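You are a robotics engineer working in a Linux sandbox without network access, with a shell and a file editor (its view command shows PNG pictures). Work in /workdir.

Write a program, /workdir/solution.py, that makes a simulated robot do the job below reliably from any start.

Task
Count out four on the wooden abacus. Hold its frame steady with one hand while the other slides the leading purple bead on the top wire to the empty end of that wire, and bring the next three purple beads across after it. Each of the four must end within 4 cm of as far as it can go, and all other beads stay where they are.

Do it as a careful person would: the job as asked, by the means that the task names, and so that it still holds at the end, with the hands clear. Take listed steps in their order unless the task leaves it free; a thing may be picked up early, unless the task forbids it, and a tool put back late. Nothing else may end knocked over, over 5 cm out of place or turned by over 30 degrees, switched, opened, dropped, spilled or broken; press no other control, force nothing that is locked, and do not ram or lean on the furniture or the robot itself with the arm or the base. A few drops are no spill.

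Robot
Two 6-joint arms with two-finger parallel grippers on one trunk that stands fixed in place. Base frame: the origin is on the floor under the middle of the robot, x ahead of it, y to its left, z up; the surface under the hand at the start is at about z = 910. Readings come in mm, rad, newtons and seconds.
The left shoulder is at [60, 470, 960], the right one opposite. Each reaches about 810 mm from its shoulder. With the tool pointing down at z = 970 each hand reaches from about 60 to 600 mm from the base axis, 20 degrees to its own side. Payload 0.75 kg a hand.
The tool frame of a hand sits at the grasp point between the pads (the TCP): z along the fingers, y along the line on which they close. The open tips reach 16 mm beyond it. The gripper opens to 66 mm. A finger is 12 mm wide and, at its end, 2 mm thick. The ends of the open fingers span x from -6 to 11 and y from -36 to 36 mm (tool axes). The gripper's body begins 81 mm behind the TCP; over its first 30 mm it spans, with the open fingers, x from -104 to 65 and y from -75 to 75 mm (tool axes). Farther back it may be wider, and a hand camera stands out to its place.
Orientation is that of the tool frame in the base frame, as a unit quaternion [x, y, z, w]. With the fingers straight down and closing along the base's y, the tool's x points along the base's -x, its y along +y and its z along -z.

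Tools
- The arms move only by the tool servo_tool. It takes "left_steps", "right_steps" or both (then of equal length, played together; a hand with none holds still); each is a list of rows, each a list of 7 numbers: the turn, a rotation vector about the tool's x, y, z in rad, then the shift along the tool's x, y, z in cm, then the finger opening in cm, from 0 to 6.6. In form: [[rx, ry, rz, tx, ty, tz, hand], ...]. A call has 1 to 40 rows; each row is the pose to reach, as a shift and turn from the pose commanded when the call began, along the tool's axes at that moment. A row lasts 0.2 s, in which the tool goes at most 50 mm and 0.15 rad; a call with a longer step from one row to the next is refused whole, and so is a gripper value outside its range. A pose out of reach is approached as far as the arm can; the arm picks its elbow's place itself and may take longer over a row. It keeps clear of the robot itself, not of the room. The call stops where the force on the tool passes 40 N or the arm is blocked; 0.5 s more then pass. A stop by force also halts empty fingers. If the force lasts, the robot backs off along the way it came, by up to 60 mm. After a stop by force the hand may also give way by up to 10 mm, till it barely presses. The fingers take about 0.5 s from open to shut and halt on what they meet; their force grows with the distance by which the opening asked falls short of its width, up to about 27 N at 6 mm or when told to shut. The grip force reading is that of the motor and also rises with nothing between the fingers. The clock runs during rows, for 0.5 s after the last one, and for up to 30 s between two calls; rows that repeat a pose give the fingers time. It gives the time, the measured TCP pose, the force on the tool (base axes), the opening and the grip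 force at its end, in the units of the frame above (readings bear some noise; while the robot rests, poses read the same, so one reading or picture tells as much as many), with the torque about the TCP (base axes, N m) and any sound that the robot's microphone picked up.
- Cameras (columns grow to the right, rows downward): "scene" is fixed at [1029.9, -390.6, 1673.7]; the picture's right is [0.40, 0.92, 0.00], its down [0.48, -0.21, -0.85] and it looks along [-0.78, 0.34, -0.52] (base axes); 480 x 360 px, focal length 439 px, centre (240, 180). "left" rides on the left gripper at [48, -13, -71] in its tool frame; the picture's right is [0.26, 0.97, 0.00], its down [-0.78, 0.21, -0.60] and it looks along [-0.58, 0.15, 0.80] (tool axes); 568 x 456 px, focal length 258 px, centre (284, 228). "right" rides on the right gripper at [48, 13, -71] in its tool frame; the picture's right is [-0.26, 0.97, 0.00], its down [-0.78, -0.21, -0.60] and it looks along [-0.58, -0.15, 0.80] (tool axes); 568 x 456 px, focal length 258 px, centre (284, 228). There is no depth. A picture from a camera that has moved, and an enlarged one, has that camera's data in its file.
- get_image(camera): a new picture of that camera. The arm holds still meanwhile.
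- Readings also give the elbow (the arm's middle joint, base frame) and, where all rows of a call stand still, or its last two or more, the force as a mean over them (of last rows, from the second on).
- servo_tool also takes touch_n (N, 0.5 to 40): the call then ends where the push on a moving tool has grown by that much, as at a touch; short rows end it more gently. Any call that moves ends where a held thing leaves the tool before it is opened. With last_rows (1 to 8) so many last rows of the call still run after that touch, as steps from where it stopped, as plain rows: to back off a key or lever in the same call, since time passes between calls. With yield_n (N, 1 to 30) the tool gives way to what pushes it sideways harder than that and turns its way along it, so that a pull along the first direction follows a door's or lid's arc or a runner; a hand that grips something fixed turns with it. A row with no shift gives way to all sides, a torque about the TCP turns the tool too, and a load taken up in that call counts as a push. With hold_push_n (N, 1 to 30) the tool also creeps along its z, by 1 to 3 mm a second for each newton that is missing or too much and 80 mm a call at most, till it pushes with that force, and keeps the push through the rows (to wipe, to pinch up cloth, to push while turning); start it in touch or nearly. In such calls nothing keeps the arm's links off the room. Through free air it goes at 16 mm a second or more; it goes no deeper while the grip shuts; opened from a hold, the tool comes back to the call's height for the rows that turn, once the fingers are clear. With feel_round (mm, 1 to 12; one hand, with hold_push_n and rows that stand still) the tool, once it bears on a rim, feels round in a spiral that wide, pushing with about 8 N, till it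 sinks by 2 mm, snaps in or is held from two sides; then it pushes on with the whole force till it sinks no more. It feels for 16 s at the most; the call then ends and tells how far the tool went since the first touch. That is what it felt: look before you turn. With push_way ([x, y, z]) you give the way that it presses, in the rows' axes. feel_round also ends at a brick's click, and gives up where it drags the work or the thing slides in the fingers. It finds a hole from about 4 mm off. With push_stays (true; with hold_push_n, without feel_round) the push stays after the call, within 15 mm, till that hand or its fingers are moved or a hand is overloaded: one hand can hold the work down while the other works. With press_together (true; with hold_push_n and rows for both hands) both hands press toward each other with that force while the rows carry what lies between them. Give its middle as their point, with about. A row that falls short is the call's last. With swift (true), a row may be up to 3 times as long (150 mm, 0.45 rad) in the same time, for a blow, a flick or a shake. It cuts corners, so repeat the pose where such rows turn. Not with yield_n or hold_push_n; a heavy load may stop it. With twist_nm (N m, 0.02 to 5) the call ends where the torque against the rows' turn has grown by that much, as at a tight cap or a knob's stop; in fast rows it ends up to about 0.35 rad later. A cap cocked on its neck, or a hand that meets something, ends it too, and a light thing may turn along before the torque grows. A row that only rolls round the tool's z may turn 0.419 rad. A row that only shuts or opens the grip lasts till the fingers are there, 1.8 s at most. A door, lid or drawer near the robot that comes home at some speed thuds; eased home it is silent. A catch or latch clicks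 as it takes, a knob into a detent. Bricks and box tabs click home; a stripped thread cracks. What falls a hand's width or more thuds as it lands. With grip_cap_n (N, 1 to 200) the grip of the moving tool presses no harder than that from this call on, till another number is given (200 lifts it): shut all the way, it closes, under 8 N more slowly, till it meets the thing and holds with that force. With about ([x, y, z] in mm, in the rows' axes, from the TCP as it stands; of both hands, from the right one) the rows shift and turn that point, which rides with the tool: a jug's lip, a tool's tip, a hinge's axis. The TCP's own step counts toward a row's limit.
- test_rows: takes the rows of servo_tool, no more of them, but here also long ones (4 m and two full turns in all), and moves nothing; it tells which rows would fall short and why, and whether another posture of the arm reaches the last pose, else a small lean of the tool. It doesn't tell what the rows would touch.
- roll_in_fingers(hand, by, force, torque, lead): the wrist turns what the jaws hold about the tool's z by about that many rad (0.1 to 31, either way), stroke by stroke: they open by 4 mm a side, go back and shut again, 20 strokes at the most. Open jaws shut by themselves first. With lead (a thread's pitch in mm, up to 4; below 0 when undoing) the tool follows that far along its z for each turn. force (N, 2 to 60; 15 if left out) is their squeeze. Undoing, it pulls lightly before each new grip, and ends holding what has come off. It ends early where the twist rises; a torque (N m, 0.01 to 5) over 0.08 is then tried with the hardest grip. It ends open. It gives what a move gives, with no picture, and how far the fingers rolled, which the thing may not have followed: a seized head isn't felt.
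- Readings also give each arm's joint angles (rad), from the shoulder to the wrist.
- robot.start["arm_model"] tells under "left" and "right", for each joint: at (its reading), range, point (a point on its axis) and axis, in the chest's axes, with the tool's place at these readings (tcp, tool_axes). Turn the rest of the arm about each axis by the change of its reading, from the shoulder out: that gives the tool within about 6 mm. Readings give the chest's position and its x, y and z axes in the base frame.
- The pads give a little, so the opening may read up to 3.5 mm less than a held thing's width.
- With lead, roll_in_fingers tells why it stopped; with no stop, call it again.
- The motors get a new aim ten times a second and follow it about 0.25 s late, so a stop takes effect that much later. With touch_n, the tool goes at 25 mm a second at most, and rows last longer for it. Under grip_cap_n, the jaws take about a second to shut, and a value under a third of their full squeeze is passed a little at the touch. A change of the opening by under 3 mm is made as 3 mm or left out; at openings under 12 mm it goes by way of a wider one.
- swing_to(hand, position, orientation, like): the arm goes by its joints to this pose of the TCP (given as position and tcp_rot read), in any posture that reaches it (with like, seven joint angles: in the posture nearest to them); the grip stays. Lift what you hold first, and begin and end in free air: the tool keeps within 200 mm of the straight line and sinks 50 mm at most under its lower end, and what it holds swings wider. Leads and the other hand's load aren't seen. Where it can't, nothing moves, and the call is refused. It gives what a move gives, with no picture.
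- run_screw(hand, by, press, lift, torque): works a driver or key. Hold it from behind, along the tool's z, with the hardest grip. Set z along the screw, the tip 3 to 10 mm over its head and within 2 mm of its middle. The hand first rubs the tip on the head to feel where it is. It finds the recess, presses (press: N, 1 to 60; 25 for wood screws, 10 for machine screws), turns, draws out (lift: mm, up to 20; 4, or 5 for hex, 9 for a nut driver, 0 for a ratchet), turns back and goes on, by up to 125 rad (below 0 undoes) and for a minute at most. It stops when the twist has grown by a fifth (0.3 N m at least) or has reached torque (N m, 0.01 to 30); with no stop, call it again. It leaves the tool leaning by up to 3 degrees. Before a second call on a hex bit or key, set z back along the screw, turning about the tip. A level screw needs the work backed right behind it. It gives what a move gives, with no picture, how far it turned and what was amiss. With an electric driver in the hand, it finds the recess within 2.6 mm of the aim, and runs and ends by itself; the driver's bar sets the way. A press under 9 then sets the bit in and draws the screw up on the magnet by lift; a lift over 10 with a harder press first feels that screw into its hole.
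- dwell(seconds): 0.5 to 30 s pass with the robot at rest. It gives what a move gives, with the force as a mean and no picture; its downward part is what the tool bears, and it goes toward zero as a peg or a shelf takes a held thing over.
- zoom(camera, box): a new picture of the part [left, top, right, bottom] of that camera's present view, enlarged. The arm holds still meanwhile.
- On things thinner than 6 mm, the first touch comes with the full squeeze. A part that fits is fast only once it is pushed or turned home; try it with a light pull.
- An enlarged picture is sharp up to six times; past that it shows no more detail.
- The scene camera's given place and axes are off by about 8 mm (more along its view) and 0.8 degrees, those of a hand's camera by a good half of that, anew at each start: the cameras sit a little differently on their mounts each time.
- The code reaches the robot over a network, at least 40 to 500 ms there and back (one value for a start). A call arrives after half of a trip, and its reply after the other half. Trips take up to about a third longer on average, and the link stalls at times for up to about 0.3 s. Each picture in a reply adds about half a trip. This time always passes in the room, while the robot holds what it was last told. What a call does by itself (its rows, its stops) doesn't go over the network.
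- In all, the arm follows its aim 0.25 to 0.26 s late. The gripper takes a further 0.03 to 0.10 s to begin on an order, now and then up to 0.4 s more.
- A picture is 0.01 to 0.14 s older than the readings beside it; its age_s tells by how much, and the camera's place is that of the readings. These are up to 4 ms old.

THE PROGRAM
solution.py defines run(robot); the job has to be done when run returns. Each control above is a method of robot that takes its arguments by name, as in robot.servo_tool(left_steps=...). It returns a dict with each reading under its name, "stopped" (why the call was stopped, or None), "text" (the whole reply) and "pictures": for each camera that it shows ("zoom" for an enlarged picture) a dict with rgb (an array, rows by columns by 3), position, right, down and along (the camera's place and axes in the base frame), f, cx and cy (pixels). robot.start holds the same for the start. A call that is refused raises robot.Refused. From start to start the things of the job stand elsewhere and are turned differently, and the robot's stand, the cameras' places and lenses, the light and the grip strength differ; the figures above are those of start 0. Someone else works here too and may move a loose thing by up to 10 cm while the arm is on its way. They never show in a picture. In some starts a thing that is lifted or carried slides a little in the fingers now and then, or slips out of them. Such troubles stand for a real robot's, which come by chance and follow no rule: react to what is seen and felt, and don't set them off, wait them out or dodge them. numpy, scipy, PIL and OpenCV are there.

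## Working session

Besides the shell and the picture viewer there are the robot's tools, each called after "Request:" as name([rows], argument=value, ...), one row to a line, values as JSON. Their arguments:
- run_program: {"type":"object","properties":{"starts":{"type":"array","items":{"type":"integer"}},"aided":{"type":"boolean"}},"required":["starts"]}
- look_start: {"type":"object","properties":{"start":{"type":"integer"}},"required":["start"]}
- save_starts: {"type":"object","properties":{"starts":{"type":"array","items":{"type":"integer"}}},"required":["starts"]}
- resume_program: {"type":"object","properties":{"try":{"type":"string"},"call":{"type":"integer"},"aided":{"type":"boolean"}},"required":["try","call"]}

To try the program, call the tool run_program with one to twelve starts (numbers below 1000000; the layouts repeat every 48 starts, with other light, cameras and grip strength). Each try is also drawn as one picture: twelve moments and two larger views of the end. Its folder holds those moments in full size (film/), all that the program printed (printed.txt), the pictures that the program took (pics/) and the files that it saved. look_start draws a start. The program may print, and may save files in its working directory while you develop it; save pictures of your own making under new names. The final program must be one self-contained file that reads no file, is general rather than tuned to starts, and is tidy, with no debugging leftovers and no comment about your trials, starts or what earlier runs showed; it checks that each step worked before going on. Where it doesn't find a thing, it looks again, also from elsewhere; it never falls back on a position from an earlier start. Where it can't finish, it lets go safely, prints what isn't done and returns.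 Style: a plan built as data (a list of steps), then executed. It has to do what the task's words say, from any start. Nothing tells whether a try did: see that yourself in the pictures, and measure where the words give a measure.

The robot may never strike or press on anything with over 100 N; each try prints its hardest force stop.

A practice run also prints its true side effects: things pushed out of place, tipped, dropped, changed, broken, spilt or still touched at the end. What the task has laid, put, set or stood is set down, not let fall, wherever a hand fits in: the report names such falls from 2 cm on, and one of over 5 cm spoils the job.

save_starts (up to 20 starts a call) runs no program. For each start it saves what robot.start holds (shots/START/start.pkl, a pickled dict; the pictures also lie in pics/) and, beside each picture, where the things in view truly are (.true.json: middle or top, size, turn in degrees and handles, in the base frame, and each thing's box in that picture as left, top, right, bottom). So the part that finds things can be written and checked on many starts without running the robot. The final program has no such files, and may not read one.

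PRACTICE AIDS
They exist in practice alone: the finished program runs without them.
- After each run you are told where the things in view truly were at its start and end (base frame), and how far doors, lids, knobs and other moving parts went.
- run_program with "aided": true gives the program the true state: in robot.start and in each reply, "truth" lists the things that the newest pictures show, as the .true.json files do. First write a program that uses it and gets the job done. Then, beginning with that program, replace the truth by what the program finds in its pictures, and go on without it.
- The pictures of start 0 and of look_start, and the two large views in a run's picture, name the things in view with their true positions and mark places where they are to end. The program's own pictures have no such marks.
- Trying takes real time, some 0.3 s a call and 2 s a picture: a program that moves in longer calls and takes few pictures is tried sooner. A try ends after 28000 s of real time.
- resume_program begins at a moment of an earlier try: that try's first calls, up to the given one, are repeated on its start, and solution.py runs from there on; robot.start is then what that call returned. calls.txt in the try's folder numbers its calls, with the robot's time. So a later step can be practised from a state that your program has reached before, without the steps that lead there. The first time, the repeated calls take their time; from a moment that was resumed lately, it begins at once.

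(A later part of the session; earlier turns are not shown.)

Request:
run_program(starts=[253,263,266,267,269,270,271,272,273,275], aided=false)

```text
start 253: the program ran to its end; ended at 205 s after 78 calls; force stops 0; side effects: none; picture: runs/014_start253/film.png
truly, at the start (base frame, mm): abacus middle [419.0, 79.0, 1035.0], turned -67.0 degrees; purple bead ten middle [432.0, 48.0, 1139.0], slid to 0.0 (shut 0.0, open 116.0); purple bead nine middle [424.0, 67.0, 1139.0], slid to 0.0 (shut 0.0, open 116.0); purple bead eight middle [416.0, 86.0, 1139.0], slid to 0.0 (shut 0.0, open 116.0); purple bead seven middle [408.0, 105.0, 1139.0], slid to 0.0 (shut 0.0, open 116.0); purple bead one middle [360.0, 218.0, 1139.0], slid to 0.0 (shut 0.0, open 116.0); blue bead one middle [360.0, 218.0, 1094.0], slid to 0.0 (shut 0.0, open 116.0); purple bead two middle [368.0, 199.0, 1139.0], slid to 0.0 (shut 0.0, open 116.0); green bead one middle [360.0, 218.0, 1049.0], slid to 0.0 (shut 0.0, open 116.0); blue bead two middle [368.0, 199.0, 1094.0], slid to 0.0 (shut 0.0, open 116.0); green bead two middle [368.0, 199.0, 1049.0], slid to 0.0 (shut 0.0, open 116.0); purple bead three middle [376.0, 180.0, 1139.0], slid to 0.0 (shut 0.0, open 116.0); yellow bead one middle [360.0, 218.0, 1004.0], slid to 0.0 (shut 0.0, open 116.0); blue bead three middle [376.0, 180.0, 1094.0], slid to 0.0 (shut 0.0, open 116.0); yellow bead two middle [368.0, 199.0, 1004.0], slid to 0.0 (shut 0.0, open 116.0); green bead three middle [376.0, 180.0, 1049.0], slid to 0.0 (shut 0.0, open 116.0)
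truly, at the end (base frame, mm): abacus middle [418.0, 79.0, 1035.0], turned -67.0 degrees; purple bead ten middle [474.0, -52.0, 1139.0], slid to 109.1 (shut 0.0, open 116.0); purple bead nine middle [466.0, -34.0, 1139.0], slid to 109.2 (shut 0.0, open 116.0); purple bead eight middle [458.0, -14.0, 1139.0], slid to 108.7 (shut 0.0, open 116.0); purple bead seven middle [450.0, 5.0, 1139.0], slid to 108.7 (shut 0.0, open 116.0); purple bead one middle [359.0, 218.0, 1139.0], slid to 0.0 (shut 0.0, open 116.0); blue bead one middle [359.0, 218.0, 1094.0], slid to 0.0 (shut 0.0, open 116.0); purple bead two middle [367.0, 199.0, 1139.0], slid to 0.0 (shut 0.0, open 116.0); blue bead ten middle [432.0, 48.0, 1094.0], slid to 0.0 (shut 0.0, open 116.0); blue bead two middle [367.0, 199.0, 1094.0], slid to 0.0 (shut 0.0, open 116.0); green bead one middle [359.0, 218.0, 1049.0], slid to 0.0 (shut 0.0, open 116.0); purple bead three middle [375.0, 180.0, 1139.0], slid to 0.0 (shut 0.0, open 116.0); blue bead nine middle [423.0, 67.0, 1094.0], slid to 0.0 (shut 0.0, open 116.0); green bead ten middle [432.0, 48.0, 1049.0], slid to 0.0 (shut 0.0, open 116.0); blue bead three middle [375.0, 180.0, 1094.0], slid to 0.0 (shut 0.0, open 116.0); green bead two middle [367.0, 199.0, 1049.0], slid to 0.0 (shut 0.0, open 116.0)
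truly, parts that move: purple bead ten slides from 0 (shut) to 116 (open) mm: 0 at the start, 0 to 109.1 on the way, 109.1 at the end; purple bead nine slides from 0 (shut) to 116 (open) mm: 0 at the start, 0 to 109.2 on the way, 109.2 at the end; purple bead eight slides from 0 (shut) to 116 (open) mm: 0 at the start, 0 to 108.7 on the way, 108.7 at the end; purple bead seven slides from 0 (shut) to 116 (open) mm: 0 at the start, 0 to 108.8 on the way, 108.7 at the end; purple bead one slides from 0 (shut) to 116 (open) mm: 0 at the start, 0 to 0 on the way, 0 at the end; blue bead one slides from 0 (shut) to 116 (open) mm: 0 at the start, 0 to 0 on the way, 0 at the end; purple bead two slides from 0 (shut) to 116 (open) mm: 0 at the start, 0 to 0 on the way, 0 at the end; green bead one slides from 0 (shut) to 116 (open) mm: 0 at the start, 0 to 0 on the way, 0 at the end
Done: four purple beads are at the empty end.

start 263: the program ran to its end; ended at 217 s after 86 calls; force stops 0; side effects: none; picture: runs/014_start263/film.png
truly, at the start (base frame, mm): abacus middle [480.0, -23.0, 1035.0], turned 118.0 degrees; purple bead ten middle [464.0, 7.0, 1139.0], slid to 0.0 (shut 0.0, open 116.0); purple bead nine middle [474.0, -11.0, 1139.0], slid to 0.0 (shut 0.0, open 116.0); purple bead eight middle [483.0, -30.0, 1139.0], slid to 0.0 (shut 0.0, open 116.0); purple bead seven middle [493.0, -48.0, 1139.0], slid to 0.0 (shut 0.0, open 116.0); purple bead one middle [550.0, -157.0, 1139.0], slid to 0.0 (shut 0.0, open 116.0); blue bead one middle [550.0, -157.0, 1094.0], slid to 0.0 (shut 0.0, open 116.0); purple bead two middle [541.0, -139.0, 1139.0], slid to 0.0 (shut 0.0, open 116.0); blue bead two middle [541.0, -139.0, 1094.0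], slid to 0.0 (shut 0.0, open 116.0); green bead one middle [550.0, -157.0, 1049.0], slid to 0.0 (shut 0.0, open 116.0); purple bead three middle [531.0, -120.0, 1139.0], slid to 0.0 (shut 0.0, open 116.0); green bead two middle [541.0, -139.0, 1049.0], slid to 0.0 (shut 0.0, open 116.0); blue bead three middle [531.0, -120.0, 1094.0], slid to 0.0 (shut 0.0, open 116.0); yellow bead one middle [550.0, -157.0, 1004.0], slid to 0.0 (shut 0.0, open 116.0); purple bead four middle [522.0, -102.0, 1139.0], slid to 0.0 (shut 0.0, open 116.0); green bead three middle [531.0, -120.0, 1049.0], slid to 0.0 (shut 0.0, open 116.0)
truly, at the end (base frame, mm): abacus middle [480.0, -23.0, 1035.0], turned 118.0 degrees; purple bead ten middle [413.0, 104.0, 1139.0], slid to 109.9 (shut 0.0, open 116.0); purple bead nine middle [423.0, 86.0, 1139.0], slid to 109.9 (shut 0.0, open 116.0); purple bead eight middle [432.0, 68.0, 1139.0], slid to 110.3 (shut 0.0, open 116.0); purple bead seven middle [442.0, 49.0, 1139.0], slid to 109.8 (shut 0.0, open 116.0); blue bead ten middle [465.0, 7.0, 1094.0], slid to 0.0 (shut 0.0, open 116.0); blue bead nine middle [474.0, -11.0, 1094.0], slid to 0.0 (shut 0.0, open 116.0); blue bead eight middle [484.0, -30.0, 1094.0], slid to 0.0 (shut 0.0, open 116.0); purple bead six middle [503.0, -66.0, 1139.0], slid to 0.0 (shut 0.0, open 116.0); blue bead seven middle [493.0, -48.0, 1094.0], slid to 0.0 (shut 0.0, open 116.0); green bead ten middle [465.0, 7.0, 1049.0], slid to 0.0 (shut 0.0, open 116.0); green bead nine middle [474.0, -11.0, 1049.0], slid to 0.0 (shut 0.0, open 116.0); purple bead five middle [512.0, -84.0, 1139.0], slid to 0.0 (shut 0.0, open 116.0); blue bead six middle [503.0, -66.0, 1094.0], slid to 0.0 (shut 0.0, open 116.0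); green bead eight middle [484.0, -30.0, 1049.0], slid to 0.0 (shut 0.0, open 116.0); purple bead four middle [522.0, -102.0, 1139.0], slid to 0.0 (shut 0.0, open 116.0)
truly, parts that move: purple bead ten slides from 0 (shut) to 116 (open) mm: 0 at the start, 0 to 109.9 on the way, 109.9 at the end; purple bead nine slides from 0 (shut) to 116 (open) mm: 0 at the start, 0 to 109.9 on the way, 109.9 at the end; purple bead eight slides from 0 (shut) to 116 (open) mm: 0 at the start, 0 to 110.3 on the way, 110.3 at the end; purple bead seven slides from 0 (shut) to 116 (open) mm: 0 at the start, 0 to 109.8 on the way, 109.8 at the end; purple bead one slides from 0 (shut) to 116 (open) mm: 0 at the start, 0 to 0 on the way, 0 at the end; blue bead one slides from 0 (shut) to 116 (open) mm: 0 at the start, 0 to 0 on the way, 0 at the end; purple bead two slides from 0 (shut) to 116 (open) mm: 0 at the start, 0 to 0 on the way, 0 at the end; blue bead two slides from 0 (shut) to 116 (open) mm: 0 at the start, 0 to 0 on the way, 0 at the end
Done: four purple beads are at the empty end.

start 266: the program ran to its end; ended at 219 s after 87 calls; force stops 0; side effects: none; picture: runs/014_start266/film.png
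truly, at the start (base frame, mm): abacus middle [449.0, 39.0, 1035.0], turned -89.0 degrees; purple bead ten middle [450.0, 6.0, 1139.0], slid to 0.0 (shut 0.0, open 116.0); purple bead nine middle [449.0, 26.0, 1139.0], slid to 0.0 (shut 0.0, open 116.0); purple bead eight middle [449.0, 46.0, 1139.0], slid to 0.0 (shut 0.0, open 116.0); purple bead seven middle [449.0, 67.0, 1139.0], slid to 0.0 (shut 0.0, open 116.0); purple bead one middle [446.0, 190.0, 1139.0], slid to 0.0 (shut 0.0, open 116.0); blue bead one middle [446.0, 190.0, 1094.0], slid to 0.0 (shut 0.0, open 116.0); green bead one middle [446.0, 190.0, 1049.0], slid to 0.0 (shut 0.0, open 116.0); purple bead two middle [447.0, 169.0, 1139.0], slid to 0.0 (shut 0.0, open 116.0); blue bead two middle [447.0, 169.0, 1094.0], slid to 0.0 (shut 0.0, open 116.0); yellow bead one middle [446.0, 190.0, 1004.0], slid to 0.0 (shut 0.0, open 116.0); green bead two middle [447.0, 169.0, 1049.0], slid to 0.0 (shut 0.0, open 116.0); purple bead three middle [447.0, 149.0, 1139.0], slid to 0.0 (shut 0.0, open 116.0); blue bead three middle [447.0, 149.0, 1094.0], slid to 0.0 (shut 0.0, open 116.0); yellow bead two middle [447.0, 169.0, 1004.0], slid to 0.0 (shut 0.0, open 116.0); green bead three middle [447.0, 149.0, 1049.0], slid to 0.0 (shut 0.0, open 116.0)
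truly, at the end (base frame, mm): abacus middle [448.0, 39.0, 1035.0], turned -89.0 degrees; purple bead ten middle [449.0, -109.0, 1139.0], slid to 114.6 (shut 0.0, open 116.0); purple bead nine middle [449.0, -89.0, 1139.0], slid to 115.0 (shut 0.0, open 116.0); purple bead eight middle [449.0, -67.0, 1139.0], slid to 113.5 (shut 0.0, open 116.0); purple bead seven middle [449.0, -47.0, 1139.0], slid to 113.8 (shut 0.0, open 116.0); purple bead one middle [446.0, 190.0, 1139.0], slid to 0.0 (shut 0.0, open 116.0); blue bead one middle [446.0, 190.0, 1094.0], slid to 0.0 (shut 0.0, open 116.0); purple bead two middle [446.0, 169.0, 1139.0], slid to 0.0 (shut 0.0, open 116.0); blue bead two middle [446.0, 169.0, 1094.0], slid to 0.0 (shut 0.0, open 116.0); green bead one middle [446.0, 190.0, 1049.0], slid to 0.0 (shut 0.0, open 116.0); purple bead three middle [447.0, 149.0, 1139.0], slid to 0.0 (shut 0.0, open 116.0); blue bead ten middle [448.0, 5.0, 1094.0], slid to 0.0 (shut 0.0, open 116.0); blue bead three middle [447.0, 149.0, 1094.0], slid to 0.0 (shut 0.0, open 116.0); green bead two middle [446.0, 169.0, 1049.0], slid to 0.0 (shut 0.0, open 116.0); purple bead four middle [447.0, 128.0, 1139.0], slid to 0.0 (shut 0.0, open 116.0); yellow bead one middle [446.0, 190.0, 1004.0], slid to 0.0 (shut 0.0, open 116.0)
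truly, parts that move: purple bead ten slides from 0 (shut) to 116 (open) mm: 0 at the start, 0 to 114.6 on the way, 114.6 at the end; purple bead nine slides from 0 (shut) to 116 (open) mm: 0 at the start, 0 to 115.1 on the way, 115 at the end; purple bead eight slides from 0 (shut) to 116 (open) mm: 0 at the start, 0 to 113.5 on the way, 113.5 at the end; purple bead seven slides from 0 (shut) to 116 (open) mm: 0 at the start, 0 to 113.8 on the way, 113.8 at the end; purple bead one slides from 0 (shut) to 116 (open) mm: 0 at the start, 0 to 0 on the way, 0 at the end; blue bead one slides from 0 (shut) to 116 (open) mm: 0 at the start, 0 to 0 on the way, 0 at the end; green bead one slides from 0 (shut) to 116 (open) mm: 0 at the start, 0 to 0 on the way, 0 at the end; purple bead two slides from 0 (shut) to 116 (open) mm: 0 at the start, 0 to 0 on the way, 0 at the end
Done: four purple beads are at the empty end.

start 267: the program ran to its end; ended at 207 s after 82 calls; force stops 0; side effects: none; picture: runs/014_start267/film.png
truly, at the start (base frame, mm): abacus middle [465.0, 98.0, 1035.0], turned -95.0 degrees; purple bead ten middle [462.0, 65.0, 1139.0], slid to 0.0 (shut 0.0, open 116.0); purple bead nine middle [464.0, 85.0, 1139.0], slid to 0.0 (shut 0.0, open 116.0); purple bead eight middle [466.0, 105.0, 1139.0], slid to 0.0 (shut 0.0, open 116.0); purple bead seven middle [467.0, 126.0, 1139.0], slid to 0.0 (shut 0.0, open 116.0); purple bead one middle [477.0, 248.0, 1139.0], slid to 0.0 (shut 0.0, open 116.0); blue bead one middle [477.0, 248.0, 1094.0], slid to 0.0 (shut 0.0, open 116.0); purple bead two middle [476.0, 228.0, 1139.0], slid to 0.0 (shut 0.0, open 116.0); green bead one middle [477.0, 248.0, 1049.0], slid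 to 0.0 (shut 0.0, open 116.0); blue bead two middle [476.0, 228.0, 1094.0], slid to 0.0 (shut 0.0, open 116.0); purple bead three middle [474.0, 208.0, 1139.0], slid to 0.0 (shut 0.0, open 116.0); green bead two middle [476.0, 228.0, 1049.0], slid to 0.0 (shut 0.0, open 116.0); blue bead three middle [474.0, 208.0, 1094.0], slid to 0.0 (shut 0.0, open 116.0); yellow bead one middle [477.0, 248.0, 1004.0], slid to 0.0 (shut 0.0, open 116.0); purple bead four middle [472.0, 187.0, 1139.0], slid to 0.0 (shut 0.0, open 116.0); green bead three middle [474.0, 208.0, 1049.0], slid to 0.0 (shut 0.0, open 116.0)
truly, at the end (base frame, mm): abacus middle [465.0, 98.0, 1035.0], turned -95.0 degrees; purple bead ten middle [452.0, -47.0, 1139.0], slid to 111.7 (shut 0.0, open 116.0); purple bead nine middle [454.0, -27.0, 1139.0], slid to 112.2 (shut 0.0, open 116.0); purple bead eight middle [456.0, -6.0, 1139.0], slid to 111.9 (shut 0.0, open 116.0); purple bead seven middle [458.0, 14.0, 1139.0], slid to 112.1 (shut 0.0, open 116.0); blue bead ten middle [462.0, 64.0, 1094.0], slid to 0.0 (shut 0.0, open 116.0); blue bead nine middle [464.0, 85.0, 1094.0], slid to 0.0 (shut 0.0, open 116.0); blue bead eight middle [465.0, 105.0, 1094.0], slid to 0.0 (shut 0.0, open 116.0); purple bead six middle [469.0, 146.0, 1139.0], slid to 0.0 (shut 0.0, open 116.0); blue bead seven middle [467.0, 126.0, 1094.0], slid to 0.0 (shut 0.0, open 116.0); green bead ten middle [462.0, 64.0, 1049.0], slid to 0.0 (shut 0.0, open 116.0); green bead nine middle [464.0, 85.0, 1049.0], slid to 0.0 (shut 0.0, open 116.0); purple bead five middle [471.0, 166.0, 1139.0], slid to 0.0 (shut 0.0, open 116.0); blue bead six middle [469.0, 146.0, 1094.0], slid to 0.0 (shut 0.0, open 116.0); green bead eight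 middle [465.0, 105.0, 1049.0], slid to 0.0 (shut 0.0, open 116.0); purple bead four middle [473.0, 187.0, 1139.0], slid to 0.0 (shut 0.0, open 116.0)
truly, parts that move: purple bead ten slides from 0 (shut) to 116 (open) mm: 0 at the start, 0 to 111.7 on the way, 111.7 at the end; purple bead nine slides from 0 (shut) to 116 (open) mm: 0 at the start, 0 to 112.2 on the way, 112.2 at the end; purple bead eight slides from 0 (shut) to 116 (open) mm: 0 at the start, 0 to 111.9 on the way, 111.9 at the end; purple bead seven slides from 0 (shut) to 116 (open) mm: 0 at the start, 0 to 112.1 on the way, 112.1 at the end; purple bead one slides from 0 (shut) to 116 (open) mm: 0 at the start, 0 to 0 on the way, 0 at the end; blue bead one slides from 0 (shut) to 116 (open) mm: 0 at the start, 0 to 0 on the way, 0 at the end; purple bead two slides from 0 (shut) to 116 (open) mm: 0 at the start, 0 to 0 on the way, 0 at the end; green bead one slides from 0 (shut) to 116 (open) mm: 0 at the start, 0 to 0 on the way, 0 at the end
Done: four purple beads are at the empty end.

start 269: the program ran to its end; ended at 233 s after 81 calls; force stops 0; side effects: none; picture: runs/014_start269/film.png
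truly, at the start (base frame, mm): abacus middle [453.0, -14.0, 1035.0], turned 76.0 degrees; purple bead ten middle [461.0, 19.0, 1139.0], slid to 0.0 (shut 0.0, open 116.0); purple bead nine middle [456.0, -1.0, 1139.0], slid to 0.0 (shut 0.0, open 116.0); purple bead eight middle [451.0, -21.0, 1139.0], slid to 0.0 (shut 0.0, open 116.0); purple bead seven middle [446.0, -41.0, 1139.0], slid to 0.0 (shut 0.0, open 116.0); purple bead one middle [417.0, -161.0, 1139.0], slid to 0.0 (shut 0.0, open 116.0); blue bead one middle [417.0, -161.0, 1094.0], slid to 0.0 (shut 0.0, open 116.0); green bead one middle [417.0, -161.0, 1049.0], slid to 0.0 (shut 0.0, open 116.0); purple bead two middle [422.0, -141.0, 1139.0], slid to 0.0 (shut 0.0, open 116.0); blue bead two middle [422.0, -141.0, 1094.0], slid to 0.0 (shut 0.0, open 116.0); yellow bead one middle [417.0, -161.0, 1004.0], slid to 0.0 (shut 0.0, open 116.0); green bead two middle [422.0, -141.0, 1049.0], slid to 0.0 (shut 0.0, open 116.0); purple bead three middle [427.0, -121.0, 1139.0], slid to 0.0 (shut 0.0, open 116.0); blue bead three middle [427.0, -121.0, 1094.0], slid to 0.0 (shut 0.0, open 116.0); yellow bead two middle [422.0, -141.0, 1004.0], slid to 0.0 (shut 0.0, open 116.0); red bead one middle [417.0, -161.0, 959.0], slid to 0.0 (shut 0.0, open 116.0)
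truly, at the end (base frame, mm): abacus middle [452.0, -14.0, 1035.0], turned 76.0 degrees; purple bead ten middle [486.0, 127.0, 1139.0], slid to 111.4 (shut 0.0, open 116.0); purple bead nine middle [481.0, 107.0, 1139.0], slid to 111.4 (shut 0.0, open 116.0); purple bead eight middle [477.0, 88.0, 1139.0], slid to 111.9 (shut 0.0, open 116.0); purple bead seven middle [472.0, 67.0, 1139.0], slid to 111.0 (shut 0.0, open 116.0); purple bead one middle [417.0, -161.0, 1139.0], slid to 0.0 (shut 0.0, open 116.0); blue bead one middle [417.0, -161.0, 1094.0], slid to 0.0 (shut 0.0, open 116.0); purple bead two middle [422.0, -141.0, 1139.0], slid to 0.0 (shut 0.0, open 116.0); blue bead two middle [422.0, -141.0, 1094.0], slid to 0.0 (shut 0.0, open 116.0); blue bead ten middle [460.0, 19.0, 1094.0], slid to 0.0 (shut 0.0, open 116.0); green bead one middle [417.0, -161.0, 1049.0], slid to 0.0 (shut 0.0, open 116.0); purple bead three middle [426.0, -121.0, 1139.0], slid to 0.0 (shut 0.0, open 116.0); blue bead nine middle [455.0, -1.0, 1094.0], slid to 0.0 (shut 0.0, open 116.0); blue bead three middle [426.0, -121.0, 1094.0], slid to 0.0 (shut 0.0, open 116.0); green bead two middle [422.0, -141.0, 1049.0], slid to 0.0 (shut 0.0, open 116.0); green bead ten middle [460.0, 19.0, 1049.0], slid to 0.0 (shut 0.0, open 116.0)
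truly, parts that move: purple bead ten slides from 0 (shut) to 116 (open) mm: 0 at the start, 0 to 111.4 on the way, 111.4 at the end; purple bead nine slides from 0 (shut) to 116 (open) mm: 0 at the start, 0 to 111.4 on the way, 111.4 at the end; purple bead eight slides from 0 (shut) to 116 (open) mm: 0 at the start, 0 to 111.9 on the way, 111.9 at the end; purple bead seven slides from 0 (shut) to 116 (open) mm: 0 at the start, 0 to 111 on the way, 111 at the end; purple bead one slides from 0 (shut) to 116 (open) mm: 0 at the start, 0 to 0 on the way, 0 at the end; blue bead one slides from 0 (shut) to 116 (open) mm: 0 at the start, 0 to 0 on the way, 0 at the end; green bead one slides from 0 (shut) to 116 (open) mm: 0 at the start, 0 to 0 on the way, 0 at the end; purple bead two slides from 0 (shut) to 116 (open) mm: 0 at the start, 0 to 0 on the way, 0 at the end
Done: four purple beads are at the empty end.

start 270: the program ran to its end; ended at 200 s after 78 calls; force stops 0; side effects: none; picture: runs/014_start270/film.png
truly, at the start (base frame, mm): abacus middle [466.0, -88.0, 1035.0], turned 100.0 degrees; purple bead ten middle [460.0, -55.0, 1139.0], slid to 0.0 (shut 0.0, open 116.0); purple bead nine middle [464.0, -75.0, 1139.0], slid to 0.0 (shut 0.0, open 116.0); purple bead eight middle [467.0, -95.0, 1139.0], slid to 0.0 (shut 0.0, open 116.0); purple bead seven middle [471.0, -116.0, 1139.0], slid to 0.0 (shut 0.0, open 116.0); purple bead one middle [492.0, -237.0, 1139.0], slid to 0.0 (shut 0.0, open 116.0); blue bead one middle [492.0, -237.0, 1094.0], slid to 0.0 (shut 0.0, open 116.0); purple bead two middle [489.0, -217.0, 1139.0], slid to 0.0 (shut 0.0, open 116.0); green bead one middle [492.0, -237.0, 1049.0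], slid to 0.0 (shut 0.0, open 116.0); blue bead two middle [489.0, -217.0, 1094.0], slid to 0.0 (shut 0.0, open 116.0); purple bead three middle [485.0, -196.0, 1139.0], slid to 0.0 (shut 0.0, open 116.0); green bead two middle [489.0, -217.0, 1049.0], slid to 0.0 (shut 0.0, open 116.0); blue bead three middle [485.0, -196.0, 1094.0], slid to 0.0 (shut 0.0, open 116.0); yellow bead one middle [492.0, -237.0, 1004.0], slid to 0.0 (shut 0.0, open 116.0); purple bead four middle [482.0, -176.0, 1139.0], slid to 0.0 (shut 0.0, open 116.0); green bead three middle [485.0, -196.0, 1049.0], slid to 0.0 (shut 0.0, open 116.0)
truly, at the end (base frame, mm): abacus middle [467.0, -88.0, 1035.0], turned 100.0 degrees; purple bead ten middle [442.0, 58.0, 1139.0], slid to 114.2 (shut 0.0, open 116.0); purple bead nine middle [445.0, 38.0, 1139.0], slid to 114.3 (shut 0.0, open 116.0); purple bead eight middle [449.0, 18.0, 1139.0], slid to 114.6 (shut 0.0, open 116.0); purple bead seven middle [453.0, -5.0, 1139.0], slid to 111.6 (shut 0.0, open 116.0); blue bead ten middle [461.0, -55.0, 1094.0], slid to 0.0 (shut 0.0, open 116.0); blue bead nine middle [465.0, -75.0, 1094.0], slid to 0.0 (shut 0.0, open 116.0); blue bead eight middle [468.0, -95.0, 1094.0], slid to 0.0 (shut 0.0, open 116.0); purple bead six middle [475.0, -135.0, 1139.0], slid to 0.0 (shut 0.0, open 116.0); green bead ten middle [461.0, -55.0, 1049.0], slid to 0.0 (shut 0.0, open 116.0); blue bead seven middle [472.0, -115.0, 1094.0], slid to 0.0 (shut 0.0, open 116.0); green bead nine middle [465.0, -75.0, 1049.0], slid to 0.0 (shut 0.0, open 116.0); purple bead five middle [479.0, -156.0, 1139.0], slid to 0.0 (shut 0.0, open 116.0); blue bead six middle [475.0, -135.0, 1094.0], slid to 0.0 (shut 0.0, open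 116.0); green bead eight middle [468.0, -95.0, 1049.0], slid to 0.0 (shut 0.0, open 116.0); green bead seven middle [472.0, -115.0, 1049.0], slid to 0.0 (shut 0.0, open 116.0)
truly, parts that move: purple bead ten slides from 0 (shut) to 116 (open) mm: 0 at the start, 0 to 114.2 on the way, 114.2 at the end; purple bead nine slides from 0 (shut) to 116 (open) mm: 0 at the start, 0 to 114.3 on the way, 114.3 at the end; purple bead eight slides from 0 (shut) to 116 (open) mm: 0 at the start, 0 to 114.7 on the way, 114.6 at the end; purple bead seven slides from 0 (shut) to 116 (open) mm: 0 at the start, 0 to 111.6 on the way, 111.6 at the end; purple bead one slides from 0 (shut) to 116 (open) mm: 0 at the start, 0 to 0 on the way, 0 at the end; blue bead one slides from 0 (shut) to 116 (open) mm: 0 at the start, 0 to 0 on the way, 0 at the end; purple bead two slides from 0 (shut) to 116 (open) mm: 0 at the start, 0 to 0 on the way, 0 at the end; green bead one slides from 0 (shut) to 116 (open) mm: 0 at the start, 0 to 0 on the way, 0 at the end
Done: four purple beads are at the empty end.

start 271: the program ran to its end; ended at 216 s after 77 calls; force stops 0; side effects: none; picture: runs/014_start271/film.png
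truly, at the start (base frame, mm): abacus middle [467.0, 58.0, 1035.0], turned -74.0 degrees; purple bead ten middle [476.0, 26.0, 1139.0], slid to 0.0 (shut 0.0, open 116.0); purple bead nine middle [471.0, 45.0, 1139.0], slid to 0.0 (shut 0.0, open 116.0); purple bead eight middle [465.0, 65.0, 1139.0], slid to 0.0 (shut 0.0, open 116.0); purple bead seven middle [459.0, 85.0, 1139.0], slid to 0.0 (shut 0.0, open 116.0); purple bead one middle [426.0, 203.0, 1139.0], slid to 0.0 (shut 0.0, open 116.0); blue bead one middle [426.0, 203.0, 1094.0], slid to 0.0 (shut 0.0, open 116.0); green bead one middle [426.0, 203.0, 1049.0], slid to 0.0 (shut 0.0, open 116.0); purple bead two middle [431.0, 184.0, 1139.0], slid to 0.0 (shut 0.0, open 116.0); blue bead two middle [431.0, 184.0, 1094.0], slid to 0.0 (shut 0.0, open 116.0); yellow bead one middle [426.0, 203.0, 1004.0], slid to 0.0 (shut 0.0, open 116.0); green bead two middle [431.0, 184.0, 1049.0], slid to 0.0 (shut 0.0, open 116.0); purple bead three middle [437.0, 164.0, 1139.0], slid to 0.0 (shut 0.0, open 116.0); blue bead three middle [437.0, 164.0, 1094.0], slid to 0.0 (shut 0.0, open 116.0); yellow bead two middle [431.0, 184.0, 1004.0], slid to 0.0 (shut 0.0, open 116.0); green bead three middle [437.0, 164.0, 1049.0], slid to 0.0 (shut 0.0, open 116.0)
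truly, at the end (base frame, mm): abacus middle [466.0, 58.0, 1035.0], turned -74.0 degrees; purple bead ten middle [506.0, -82.0, 1139.0], slid to 112.0 (shut 0.0, open 116.0); purple bead nine middle [500.0, -63.0, 1139.0], slid to 112.5 (shut 0.0, open 116.0); purple bead eight middle [495.0, -44.0, 1139.0], slid to 113.0 (shut 0.0, open 116.0); purple bead seven middle [490.0, -24.0, 1139.0], slid to 113.3 (shut 0.0, open 116.0); purple bead one middle [426.0, 203.0, 1139.0], slid to 0.0 (shut 0.0, open 116.0); blue bead one middle [426.0, 203.0, 1094.0], slid to 0.0 (shut 0.0, open 116.0); purple bead two middle [431.0, 183.0, 1139.0], slid to 0.0 (shut 0.0, open 116.0); blue bead two middle [431.0, 183.0, 1094.0], slid to 0.0 (shut 0.0, open 116.0); green bead one middle [426.0, 203.0, 1049.0], slid to 0.0 (shut 0.0, open 116.0); blue bead ten middle [475.0, 25.0, 1094.0], slid to 0.0 (shut 0.0, open 116.0); purple bead three middle [437.0, 164.0, 1139.0], slid to 0.0 (shut 0.0, open 116.0); blue bead three middle [437.0, 164.0, 1094.0], slid to 0.0 (shut 0.0, open 116.0); green bead two middle [431.0, 183.0, 1049.0], slid to 0.0 (shut 0.0, open 116.0); blue bead nine middle [470.0, 45.0, 1094.0], slid to 0.0 (shut 0.0, open 116.0); green bead ten middle [475.0, 25.0, 1049.0], slid to 0.0 (shut 0.0, open 116.0)
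truly, parts that move: purple bead ten slides from 0 (shut) to 116 (open) mm: 0 at the start, 0 to 112 on the way, 112 at the end; purple bead nine slides from 0 (shut) to 116 (open) mm: 0 at the start, 0 to 112.5 on the way, 112.5 at the end; purple bead eight slides from 0 (shut) to 116 (open) mm: 0 at the start, 0 to 113 on the way, 113 at the end; purple bead seven slides from 0 (shut) to 116 (open) mm: 0 at the start, 0 to 113.3 on the way, 113.3 at the end; purple bead one slides from 0 (shut) to 116 (open) mm: 0 at the start, 0 to 0 on the way, 0 at the end; blue bead one slides from 0 (shut) to 116 (open) mm: 0 at the start, 0 to 0 on the way, 0 at the end; green bead one slides from 0 (shut) to 116 (open) mm: 0 at the start, 0 to 0 on the way, 0 at the end; purple bead two slides from 0 (shut) to 116 (open) mm: 0 at the start, 0 to 0 on the way, 0 at the end
Done: four purple beads are at the empty end.

start 272: the program ran to its end; ended at 212 s after 82 calls; force stops 0; side effects: none; picture: runs/014_start272/film.png
truly, at the start (base frame, mm): abacus middle [392.0, -15.0, 1035.0], turned -111.0 degrees; purple bead ten middle [380.0, -46.0, 1139.0], slid to 0.0 (shut 0.0, open 116.0); purple bead nine middle [387.0, -27.0, 1139.0], slid to 0.0 (shut 0.0, open 116.0); purple bead eight middle [395.0, -8.0, 1139.0], slid to 0.0 (shut 0.0, open 116.0); purple bead seven middle [402.0, 11.0, 1139.0], slid to 0.0 (shut 0.0, open 116.0); purple bead one middle [447.0, 126.0, 1139.0], slid to 0.0 (shut 0.0, open 116.0); blue bead one middle [447.0, 126.0, 1094.0], slid to 0.0 (shut 0.0, open 116.0); green bead one middle [447.0, 126.0, 1049.0], slid to 0.0 (shut 0.0, open 116.0); purple bead two middle [439.0, 107.0, 1139.0], slid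 to 0.0 (shut 0.0, open 116.0); blue bead two middle [439.0, 107.0, 1094.0], slid to 0.0 (shut 0.0, open 116.0); green bead two middle [439.0, 107.0, 1049.0], slid to 0.0 (shut 0.0, open 116.0); yellow bead one middle [447.0, 126.0, 1004.0], slid to 0.0 (shut 0.0, open 116.0); purple bead three middle [432.0, 87.0, 1139.0], slid to 0.0 (shut 0.0, open 116.0); blue bead three middle [432.0, 87.0, 1094.0], slid to 0.0 (shut 0.0, open 116.0); yellow bead two middle [439.0, 107.0, 1004.0], slid to 0.0 (shut 0.0, open 116.0); green bead three middle [432.0, 87.0, 1049.0], slid to 0.0 (shut 0.0, open 116.0)
truly, at the end (base frame, mm): abacus middle [391.0, -17.0, 1035.0], turned -112.0 degrees; purple bead ten middle [338.0, -151.0, 1139.0], slid to 111.2 (shut 0.0, open 116.0); purple bead nine middle [345.0, -133.0, 1139.0], slid to 111.7 (shut 0.0, open 116.0); purple bead eight middle [353.0, -114.0, 1139.0], slid to 112.2 (shut 0.0, open 116.0); purple bead seven middle [360.0, -96.0, 1139.0], slid to 112.7 (shut 0.0, open 116.0); purple bead one middle [447.0, 124.0, 1139.0], slid to 0.0 (shut 0.0, open 116.0); blue bead one middle [447.0, 124.0, 1094.0], slid to 0.0 (shut 0.0, open 116.0); green bead one middle [447.0, 124.0, 1049.0], slid to 0.0 (shut 0.0, open 116.0); purple bead two middle [439.0, 105.0, 1139.0], slid to 0.0 (shut 0.0, open 116.0); blue bead two middle [439.0, 105.0, 1094.0], slid to 0.0 (shut 0.0, open 116.0); green bead two middle [439.0, 105.0, 1049.0], slid to 0.0 (shut 0.0, open 116.0); yellow bead one middle [447.0, 124.0, 1004.0], slid to 0.0 (shut 0.0, open 116.0); purple bead three middle [432.0, 86.0, 1139.0], slid to 0.0 (shut 0.0, open 116.0); blue bead three middle [432.0, 86.0, 1094.0], slid to 0.0 (shut 0.0, open 116.0); green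 bead three middle [432.0, 86.0, 1049.0], slid to 0.0 (shut 0.0, open 116.0); yellow bead two middle [439.0, 105.0, 1004.0], slid to 0.0 (shut 0.0, open 116.0)
truly, parts that move: purple bead ten slides from 0 (shut) to 116 (open) mm: 0 at the start, 0 to 111.2 on the way, 111.2 at the end; purple bead nine slides from 0 (shut) to 116 (open) mm: 0 at the start, 0 to 111.7 on the way, 111.7 at the end; purple bead eight slides from 0 (shut) to 116 (open) mm: 0 at the start, 0 to 112.2 on the way, 112.2 at the end; purple bead seven slides from 0 (shut) to 116 (open) mm: 0 at the start, 0 to 112.7 on the way, 112.7 at the end; purple bead one slides from 0 (shut) to 116 (open) mm: 0 at the start, 0 to 0 on the way, 0 at the end; blue bead one slides from 0 (shut) to 116 (open) mm: 0 at the start, 0 to 0 on the way, 0 at the end; green bead one slides from 0 (shut) to 116 (open) mm: 0 at the start, 0 to 0 on the way, 0 at the end; purple bead two slides from 0 (shut) to 116 (open) mm: 0 at the start, 0 to 0 on the way, 0 at the end
Done: four purple beads are at the empty end.

start 273: the program ran to its end; ended at 229 s after 88 calls; force stops 0; side effects: none; picture: runs/014_start273/film.png
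truly, at the start (base frame, mm): abacus middle [464.0, -77.0, 1035.0], turned 101.0 degrees; purple bead ten middle [458.0, -44.0, 1139.0], slid to 0.0 (shut 0.0, open 116.0); purple bead nine middle [462.0, -64.0, 1139.0], slid to 0.0 (shut 0.0, open 116.0); purple bead eight middle [465.0, -84.0, 1139.0], slid to 0.0 (shut 0.0, open 116.0); purple bead seven middle [469.0, -104.0, 1139.0], slid to 0.0 (shut 0.0, open 116.0); purple bead one middle [493.0, -225.0, 1139.0], slid to 0.0 (shut 0.0, open 116.0); blue bead one middle [493.0, -225.0, 1094.0], slid to 0.0 (shut 0.0, open 116.0); purple bead two middle [489.0, -205.0, 1139.0], slid to 0.0 (shut 0.0, open 116.0); green bead one middle [493.0, -225.0, 1049.0], slid to 0.0 (shut 0.0, open 116.0); blue bead two middle [489.0, -205.0, 1094.0], slid to 0.0 (shut 0.0, open 116.0); purple bead three middle [485.0, -185.0, 1139.0], slid to 0.0 (shut 0.0, open 116.0); green bead two middle [489.0, -205.0, 1049.0], slid to 0.0 (shut 0.0, open 116.0); blue bead three middle [485.0, -185.0, 1094.0], slid to 0.0 (shut 0.0, open 116.0); yellow bead one middle [493.0, -225.0, 1004.0], slid to 0.0 (shut 0.0, open 116.0); purple bead four middle [481.0, -165.0, 1139.0], slid to 0.0 (shut 0.0, open 116.0); green bead three middle [485.0, -185.0, 1049.0], slid to 0.0 (shut 0.0, open 116.0)
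truly, at the end (base frame, mm): abacus middle [464.0, -77.0, 1035.0], turned 101.0 degrees; purple bead ten middle [436.0, 67.0, 1139.0], slid to 112.6 (shut 0.0, open 116.0); purple bead nine middle [440.0, 47.0, 1139.0], slid to 113.1 (shut 0.0, open 116.0); purple bead eight middle [443.0, 27.0, 1139.0], slid to 113.3 (shut 0.0, open 116.0); purple bead seven middle [448.0, 4.0, 1139.0], slid to 110.2 (shut 0.0, open 116.0); purple bead five middle [477.0, -144.0, 1139.0], slid to 0.0 (shut 0.0, open 116.0); purple bead four middle [481.0, -164.0, 1139.0], slid to 0.0 (shut 0.0, open 116.0); purple bead six middle [473.0, -124.0, 1139.0], slid to 0.0 (shut 0.0, open 116.0); purple bead three middle [485.0, -184.0, 1139.0], slid to 0.0 (shut 0.0, open 116.0); purple bead two middle [489.0, -205.0, 1139.0], slid to 0.0 (shut 0.0, open 116.0); purple bead one middle [493.0, -225.0, 1139.0], slid to 0.0 (shut 0.0, open 116.0); blue bead five middle [477.0, -144.0, 1094.0], slid to 0.0 (shut 0.0, open 116.0); blue bead four middle [481.0, -164.0, 1094.0], slid to 0.0 (shut 0.0, open 116.0); blue bead six middle [473.0, -124.0, 1094.0], slid to 0.0 (shut 0.0, open 116.0); blue bead three middle [485.0, -184.0, 1094.0], slid to 0.0 (shut 0.0, open 116.0); blue bead seven middle [469.0, -104.0, 1094.0], slid to 0.0 (shut 0.0, open 116.0)
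truly, parts that move: purple bead ten slides from 0 (shut) to 116 (open) mm: 0 at the start, 0 to 112.6 on the way, 112.6 at the end; purple bead nine slides from 0 (shut) to 116 (open) mm: 0 at the start, 0 to 113.1 on the way, 113.1 at the end; purple bead eight slides from 0 (shut) to 116 (open) mm: 0 at the start, 0 to 113.3 on the way, 113.3 at the end; purple bead seven slides from 0 (shut) to 116 (open) mm: 0 at the start, 0 to 110.2 on the way, 110.2 at the end; purple bead one slides from 0 (shut) to 116 (open) mm: 0 at the start, 0 to 0 on the way, 0 at the end; blue bead one slides from 0 (shut) to 116 (open) mm: 0 at the start, 0 to 0 on the way, 0 at the end; purple bead two slides from 0 (shut) to 116 (open) mm: 0 at the start, 0 to 0 on the way, 0 at the end; green bead one slides from 0 (shut) to 116 (open) mm: 0 at the start, 0 to 0 on the way, 0 at the end
Done: four purple beads are at the empty end.

start 275: the program ran to its end; ended at 222 s after 81 calls; force stops 0; side effects: none; picture: runs/014_start275/film.png
truly, at the start (base frame, mm): abacus middle [470.0, -77.0, 1035.0], turned 84.0 degrees; purple bead ten middle [474.0, -44.0, 1139.0], slid to 0.0 (shut 0.0, open 116.0); purple bead nine middle [471.0, -64.0, 1139.0], slid to 0.0 (shut 0.0, open 116.0); purple bead eight middle [469.0, -84.0, 1139.0], slid to 0.0 (shut 0.0, open 116.0); purple bead seven middle [467.0, -105.0, 1139.0], slid to 0.0 (shut 0.0, open 116.0); purple bead one middle [453.0, -227.0, 1139.0], slid to 0.0 (shut 0.0, open 116.0); blue bead one middle [453.0, -227.0, 1094.0], slid to 0.0 (shut 0.0, open 116.0); purple bead two middle [455.0, -207.0, 1139.0], slid to 0.0 (shut 0.0, open 116.0); green bead one middle [453.0, -227.0, 1049.0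], slid to 0.0 (shut 0.0, open 116.0); blue bead two middle [455.0, -207.0, 1094.0], slid to 0.0 (shut 0.0, open 116.0); green bead two middle [455.0, -207.0, 1049.0], slid to 0.0 (shut 0.0, open 116.0); purple bead three middle [458.0, -186.0, 1139.0], slid to 0.0 (shut 0.0, open 116.0); yellow bead one middle [453.0, -227.0, 1004.0], slid to 0.0 (shut 0.0, open 116.0); blue bead three middle [458.0, -186.0, 1094.0], slid to 0.0 (shut 0.0, open 116.0); yellow bead two middle [455.0, -207.0, 1004.0], slid to 0.0 (shut 0.0, open 116.0); green bead three middle [458.0, -186.0, 1049.0], slid to 0.0 (shut 0.0, open 116.0)
truly, at the end (base frame, mm): abacus middle [470.0, -77.0, 1035.0], turned 83.0 degrees; purple bead ten middle [487.0, 64.0, 1139.0], slid to 108.8 (shut 0.0, open 116.0); purple bead nine middle [484.0, 44.0, 1139.0], slid to 109.3 (shut 0.0, open 116.0); purple bead eight middle [482.0, 24.0, 1139.0], slid to 109.7 (shut 0.0, open 116.0); purple bead seven middle [480.0, 2.0, 1139.0], slid to 107.9 (shut 0.0, open 116.0); purple bead five middle [462.0, -146.0, 1139.0], slid to 0.0 (shut 0.0, open 116.0); purple bead four middle [460.0, -166.0, 1139.0], slid to 0.0 (shut 0.0, open 116.0); purple bead six middle [465.0, -125.0, 1139.0], slid to 0.0 (shut 0.0, open 116.0); purple bead three middle [457.0, -186.0, 1139.0], slid to 0.0 (shut 0.0, open 116.0); purple bead two middle [455.0, -207.0, 1139.0], slid to 0.0 (shut 0.0, open 116.0); blue bead five middle [462.0, -146.0, 1094.0], slid to 0.0 (shut 0.0, open 116.0); blue bead four middle [460.0, -166.0, 1094.0], slid to 0.0 (shut 0.0, open 116.0); blue bead six middle [465.0, -125.0, 1094.0], slid to 0.0 (shut 0.0, open 116.0); blue bead three middle [457.0, -186.0, 1094.0], slid to 0.0 (shut 0.0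, open 116.0); blue bead seven middle [467.0, -105.0, 1094.0], slid to 0.0 (shut 0.0, open 116.0); purple bead one middle [453.0, -227.0, 1139.0], slid to 0.0 (shut 0.0, open 116.0)
truly, parts that move: purple bead ten slides from 0 (shut) to 116 (open) mm: 0 at the start, 0 to 108.8 on the way, 108.8 at the end; purple bead nine slides from 0 (shut) to 116 (open) mm: 0 at the start, 0 to 109.3 on the way, 109.3 at the end; purple bead eight slides from 0 (shut) to 116 (open) mm: 0 at the start, 0 to 109.7 on the way, 109.7 at the end; purple bead seven slides from 0 (shut) to 116 (open) mm: 0 at the start, 0 to 108.8 on the way, 107.9 at the end; purple bead one slides from 0 (shut) to 116 (open) mm: 0 at the start, 0 to 0 on the way, 0 at the end; blue bead one slides from 0 (shut) to 116 (open) mm: 0 at the start, 0 to 0 on the way, 0 at the end; purple bead two slides from 0 (shut) to 116 (open) mm: 0 at the start, 0 to 0 on the way, 0 at the end; green bead one slides from 0 (shut) to 116 (open) mm: 0 at the start, 0 to 0 on the way, 0 at the end
Done: four purple beads are at the empty end.
```

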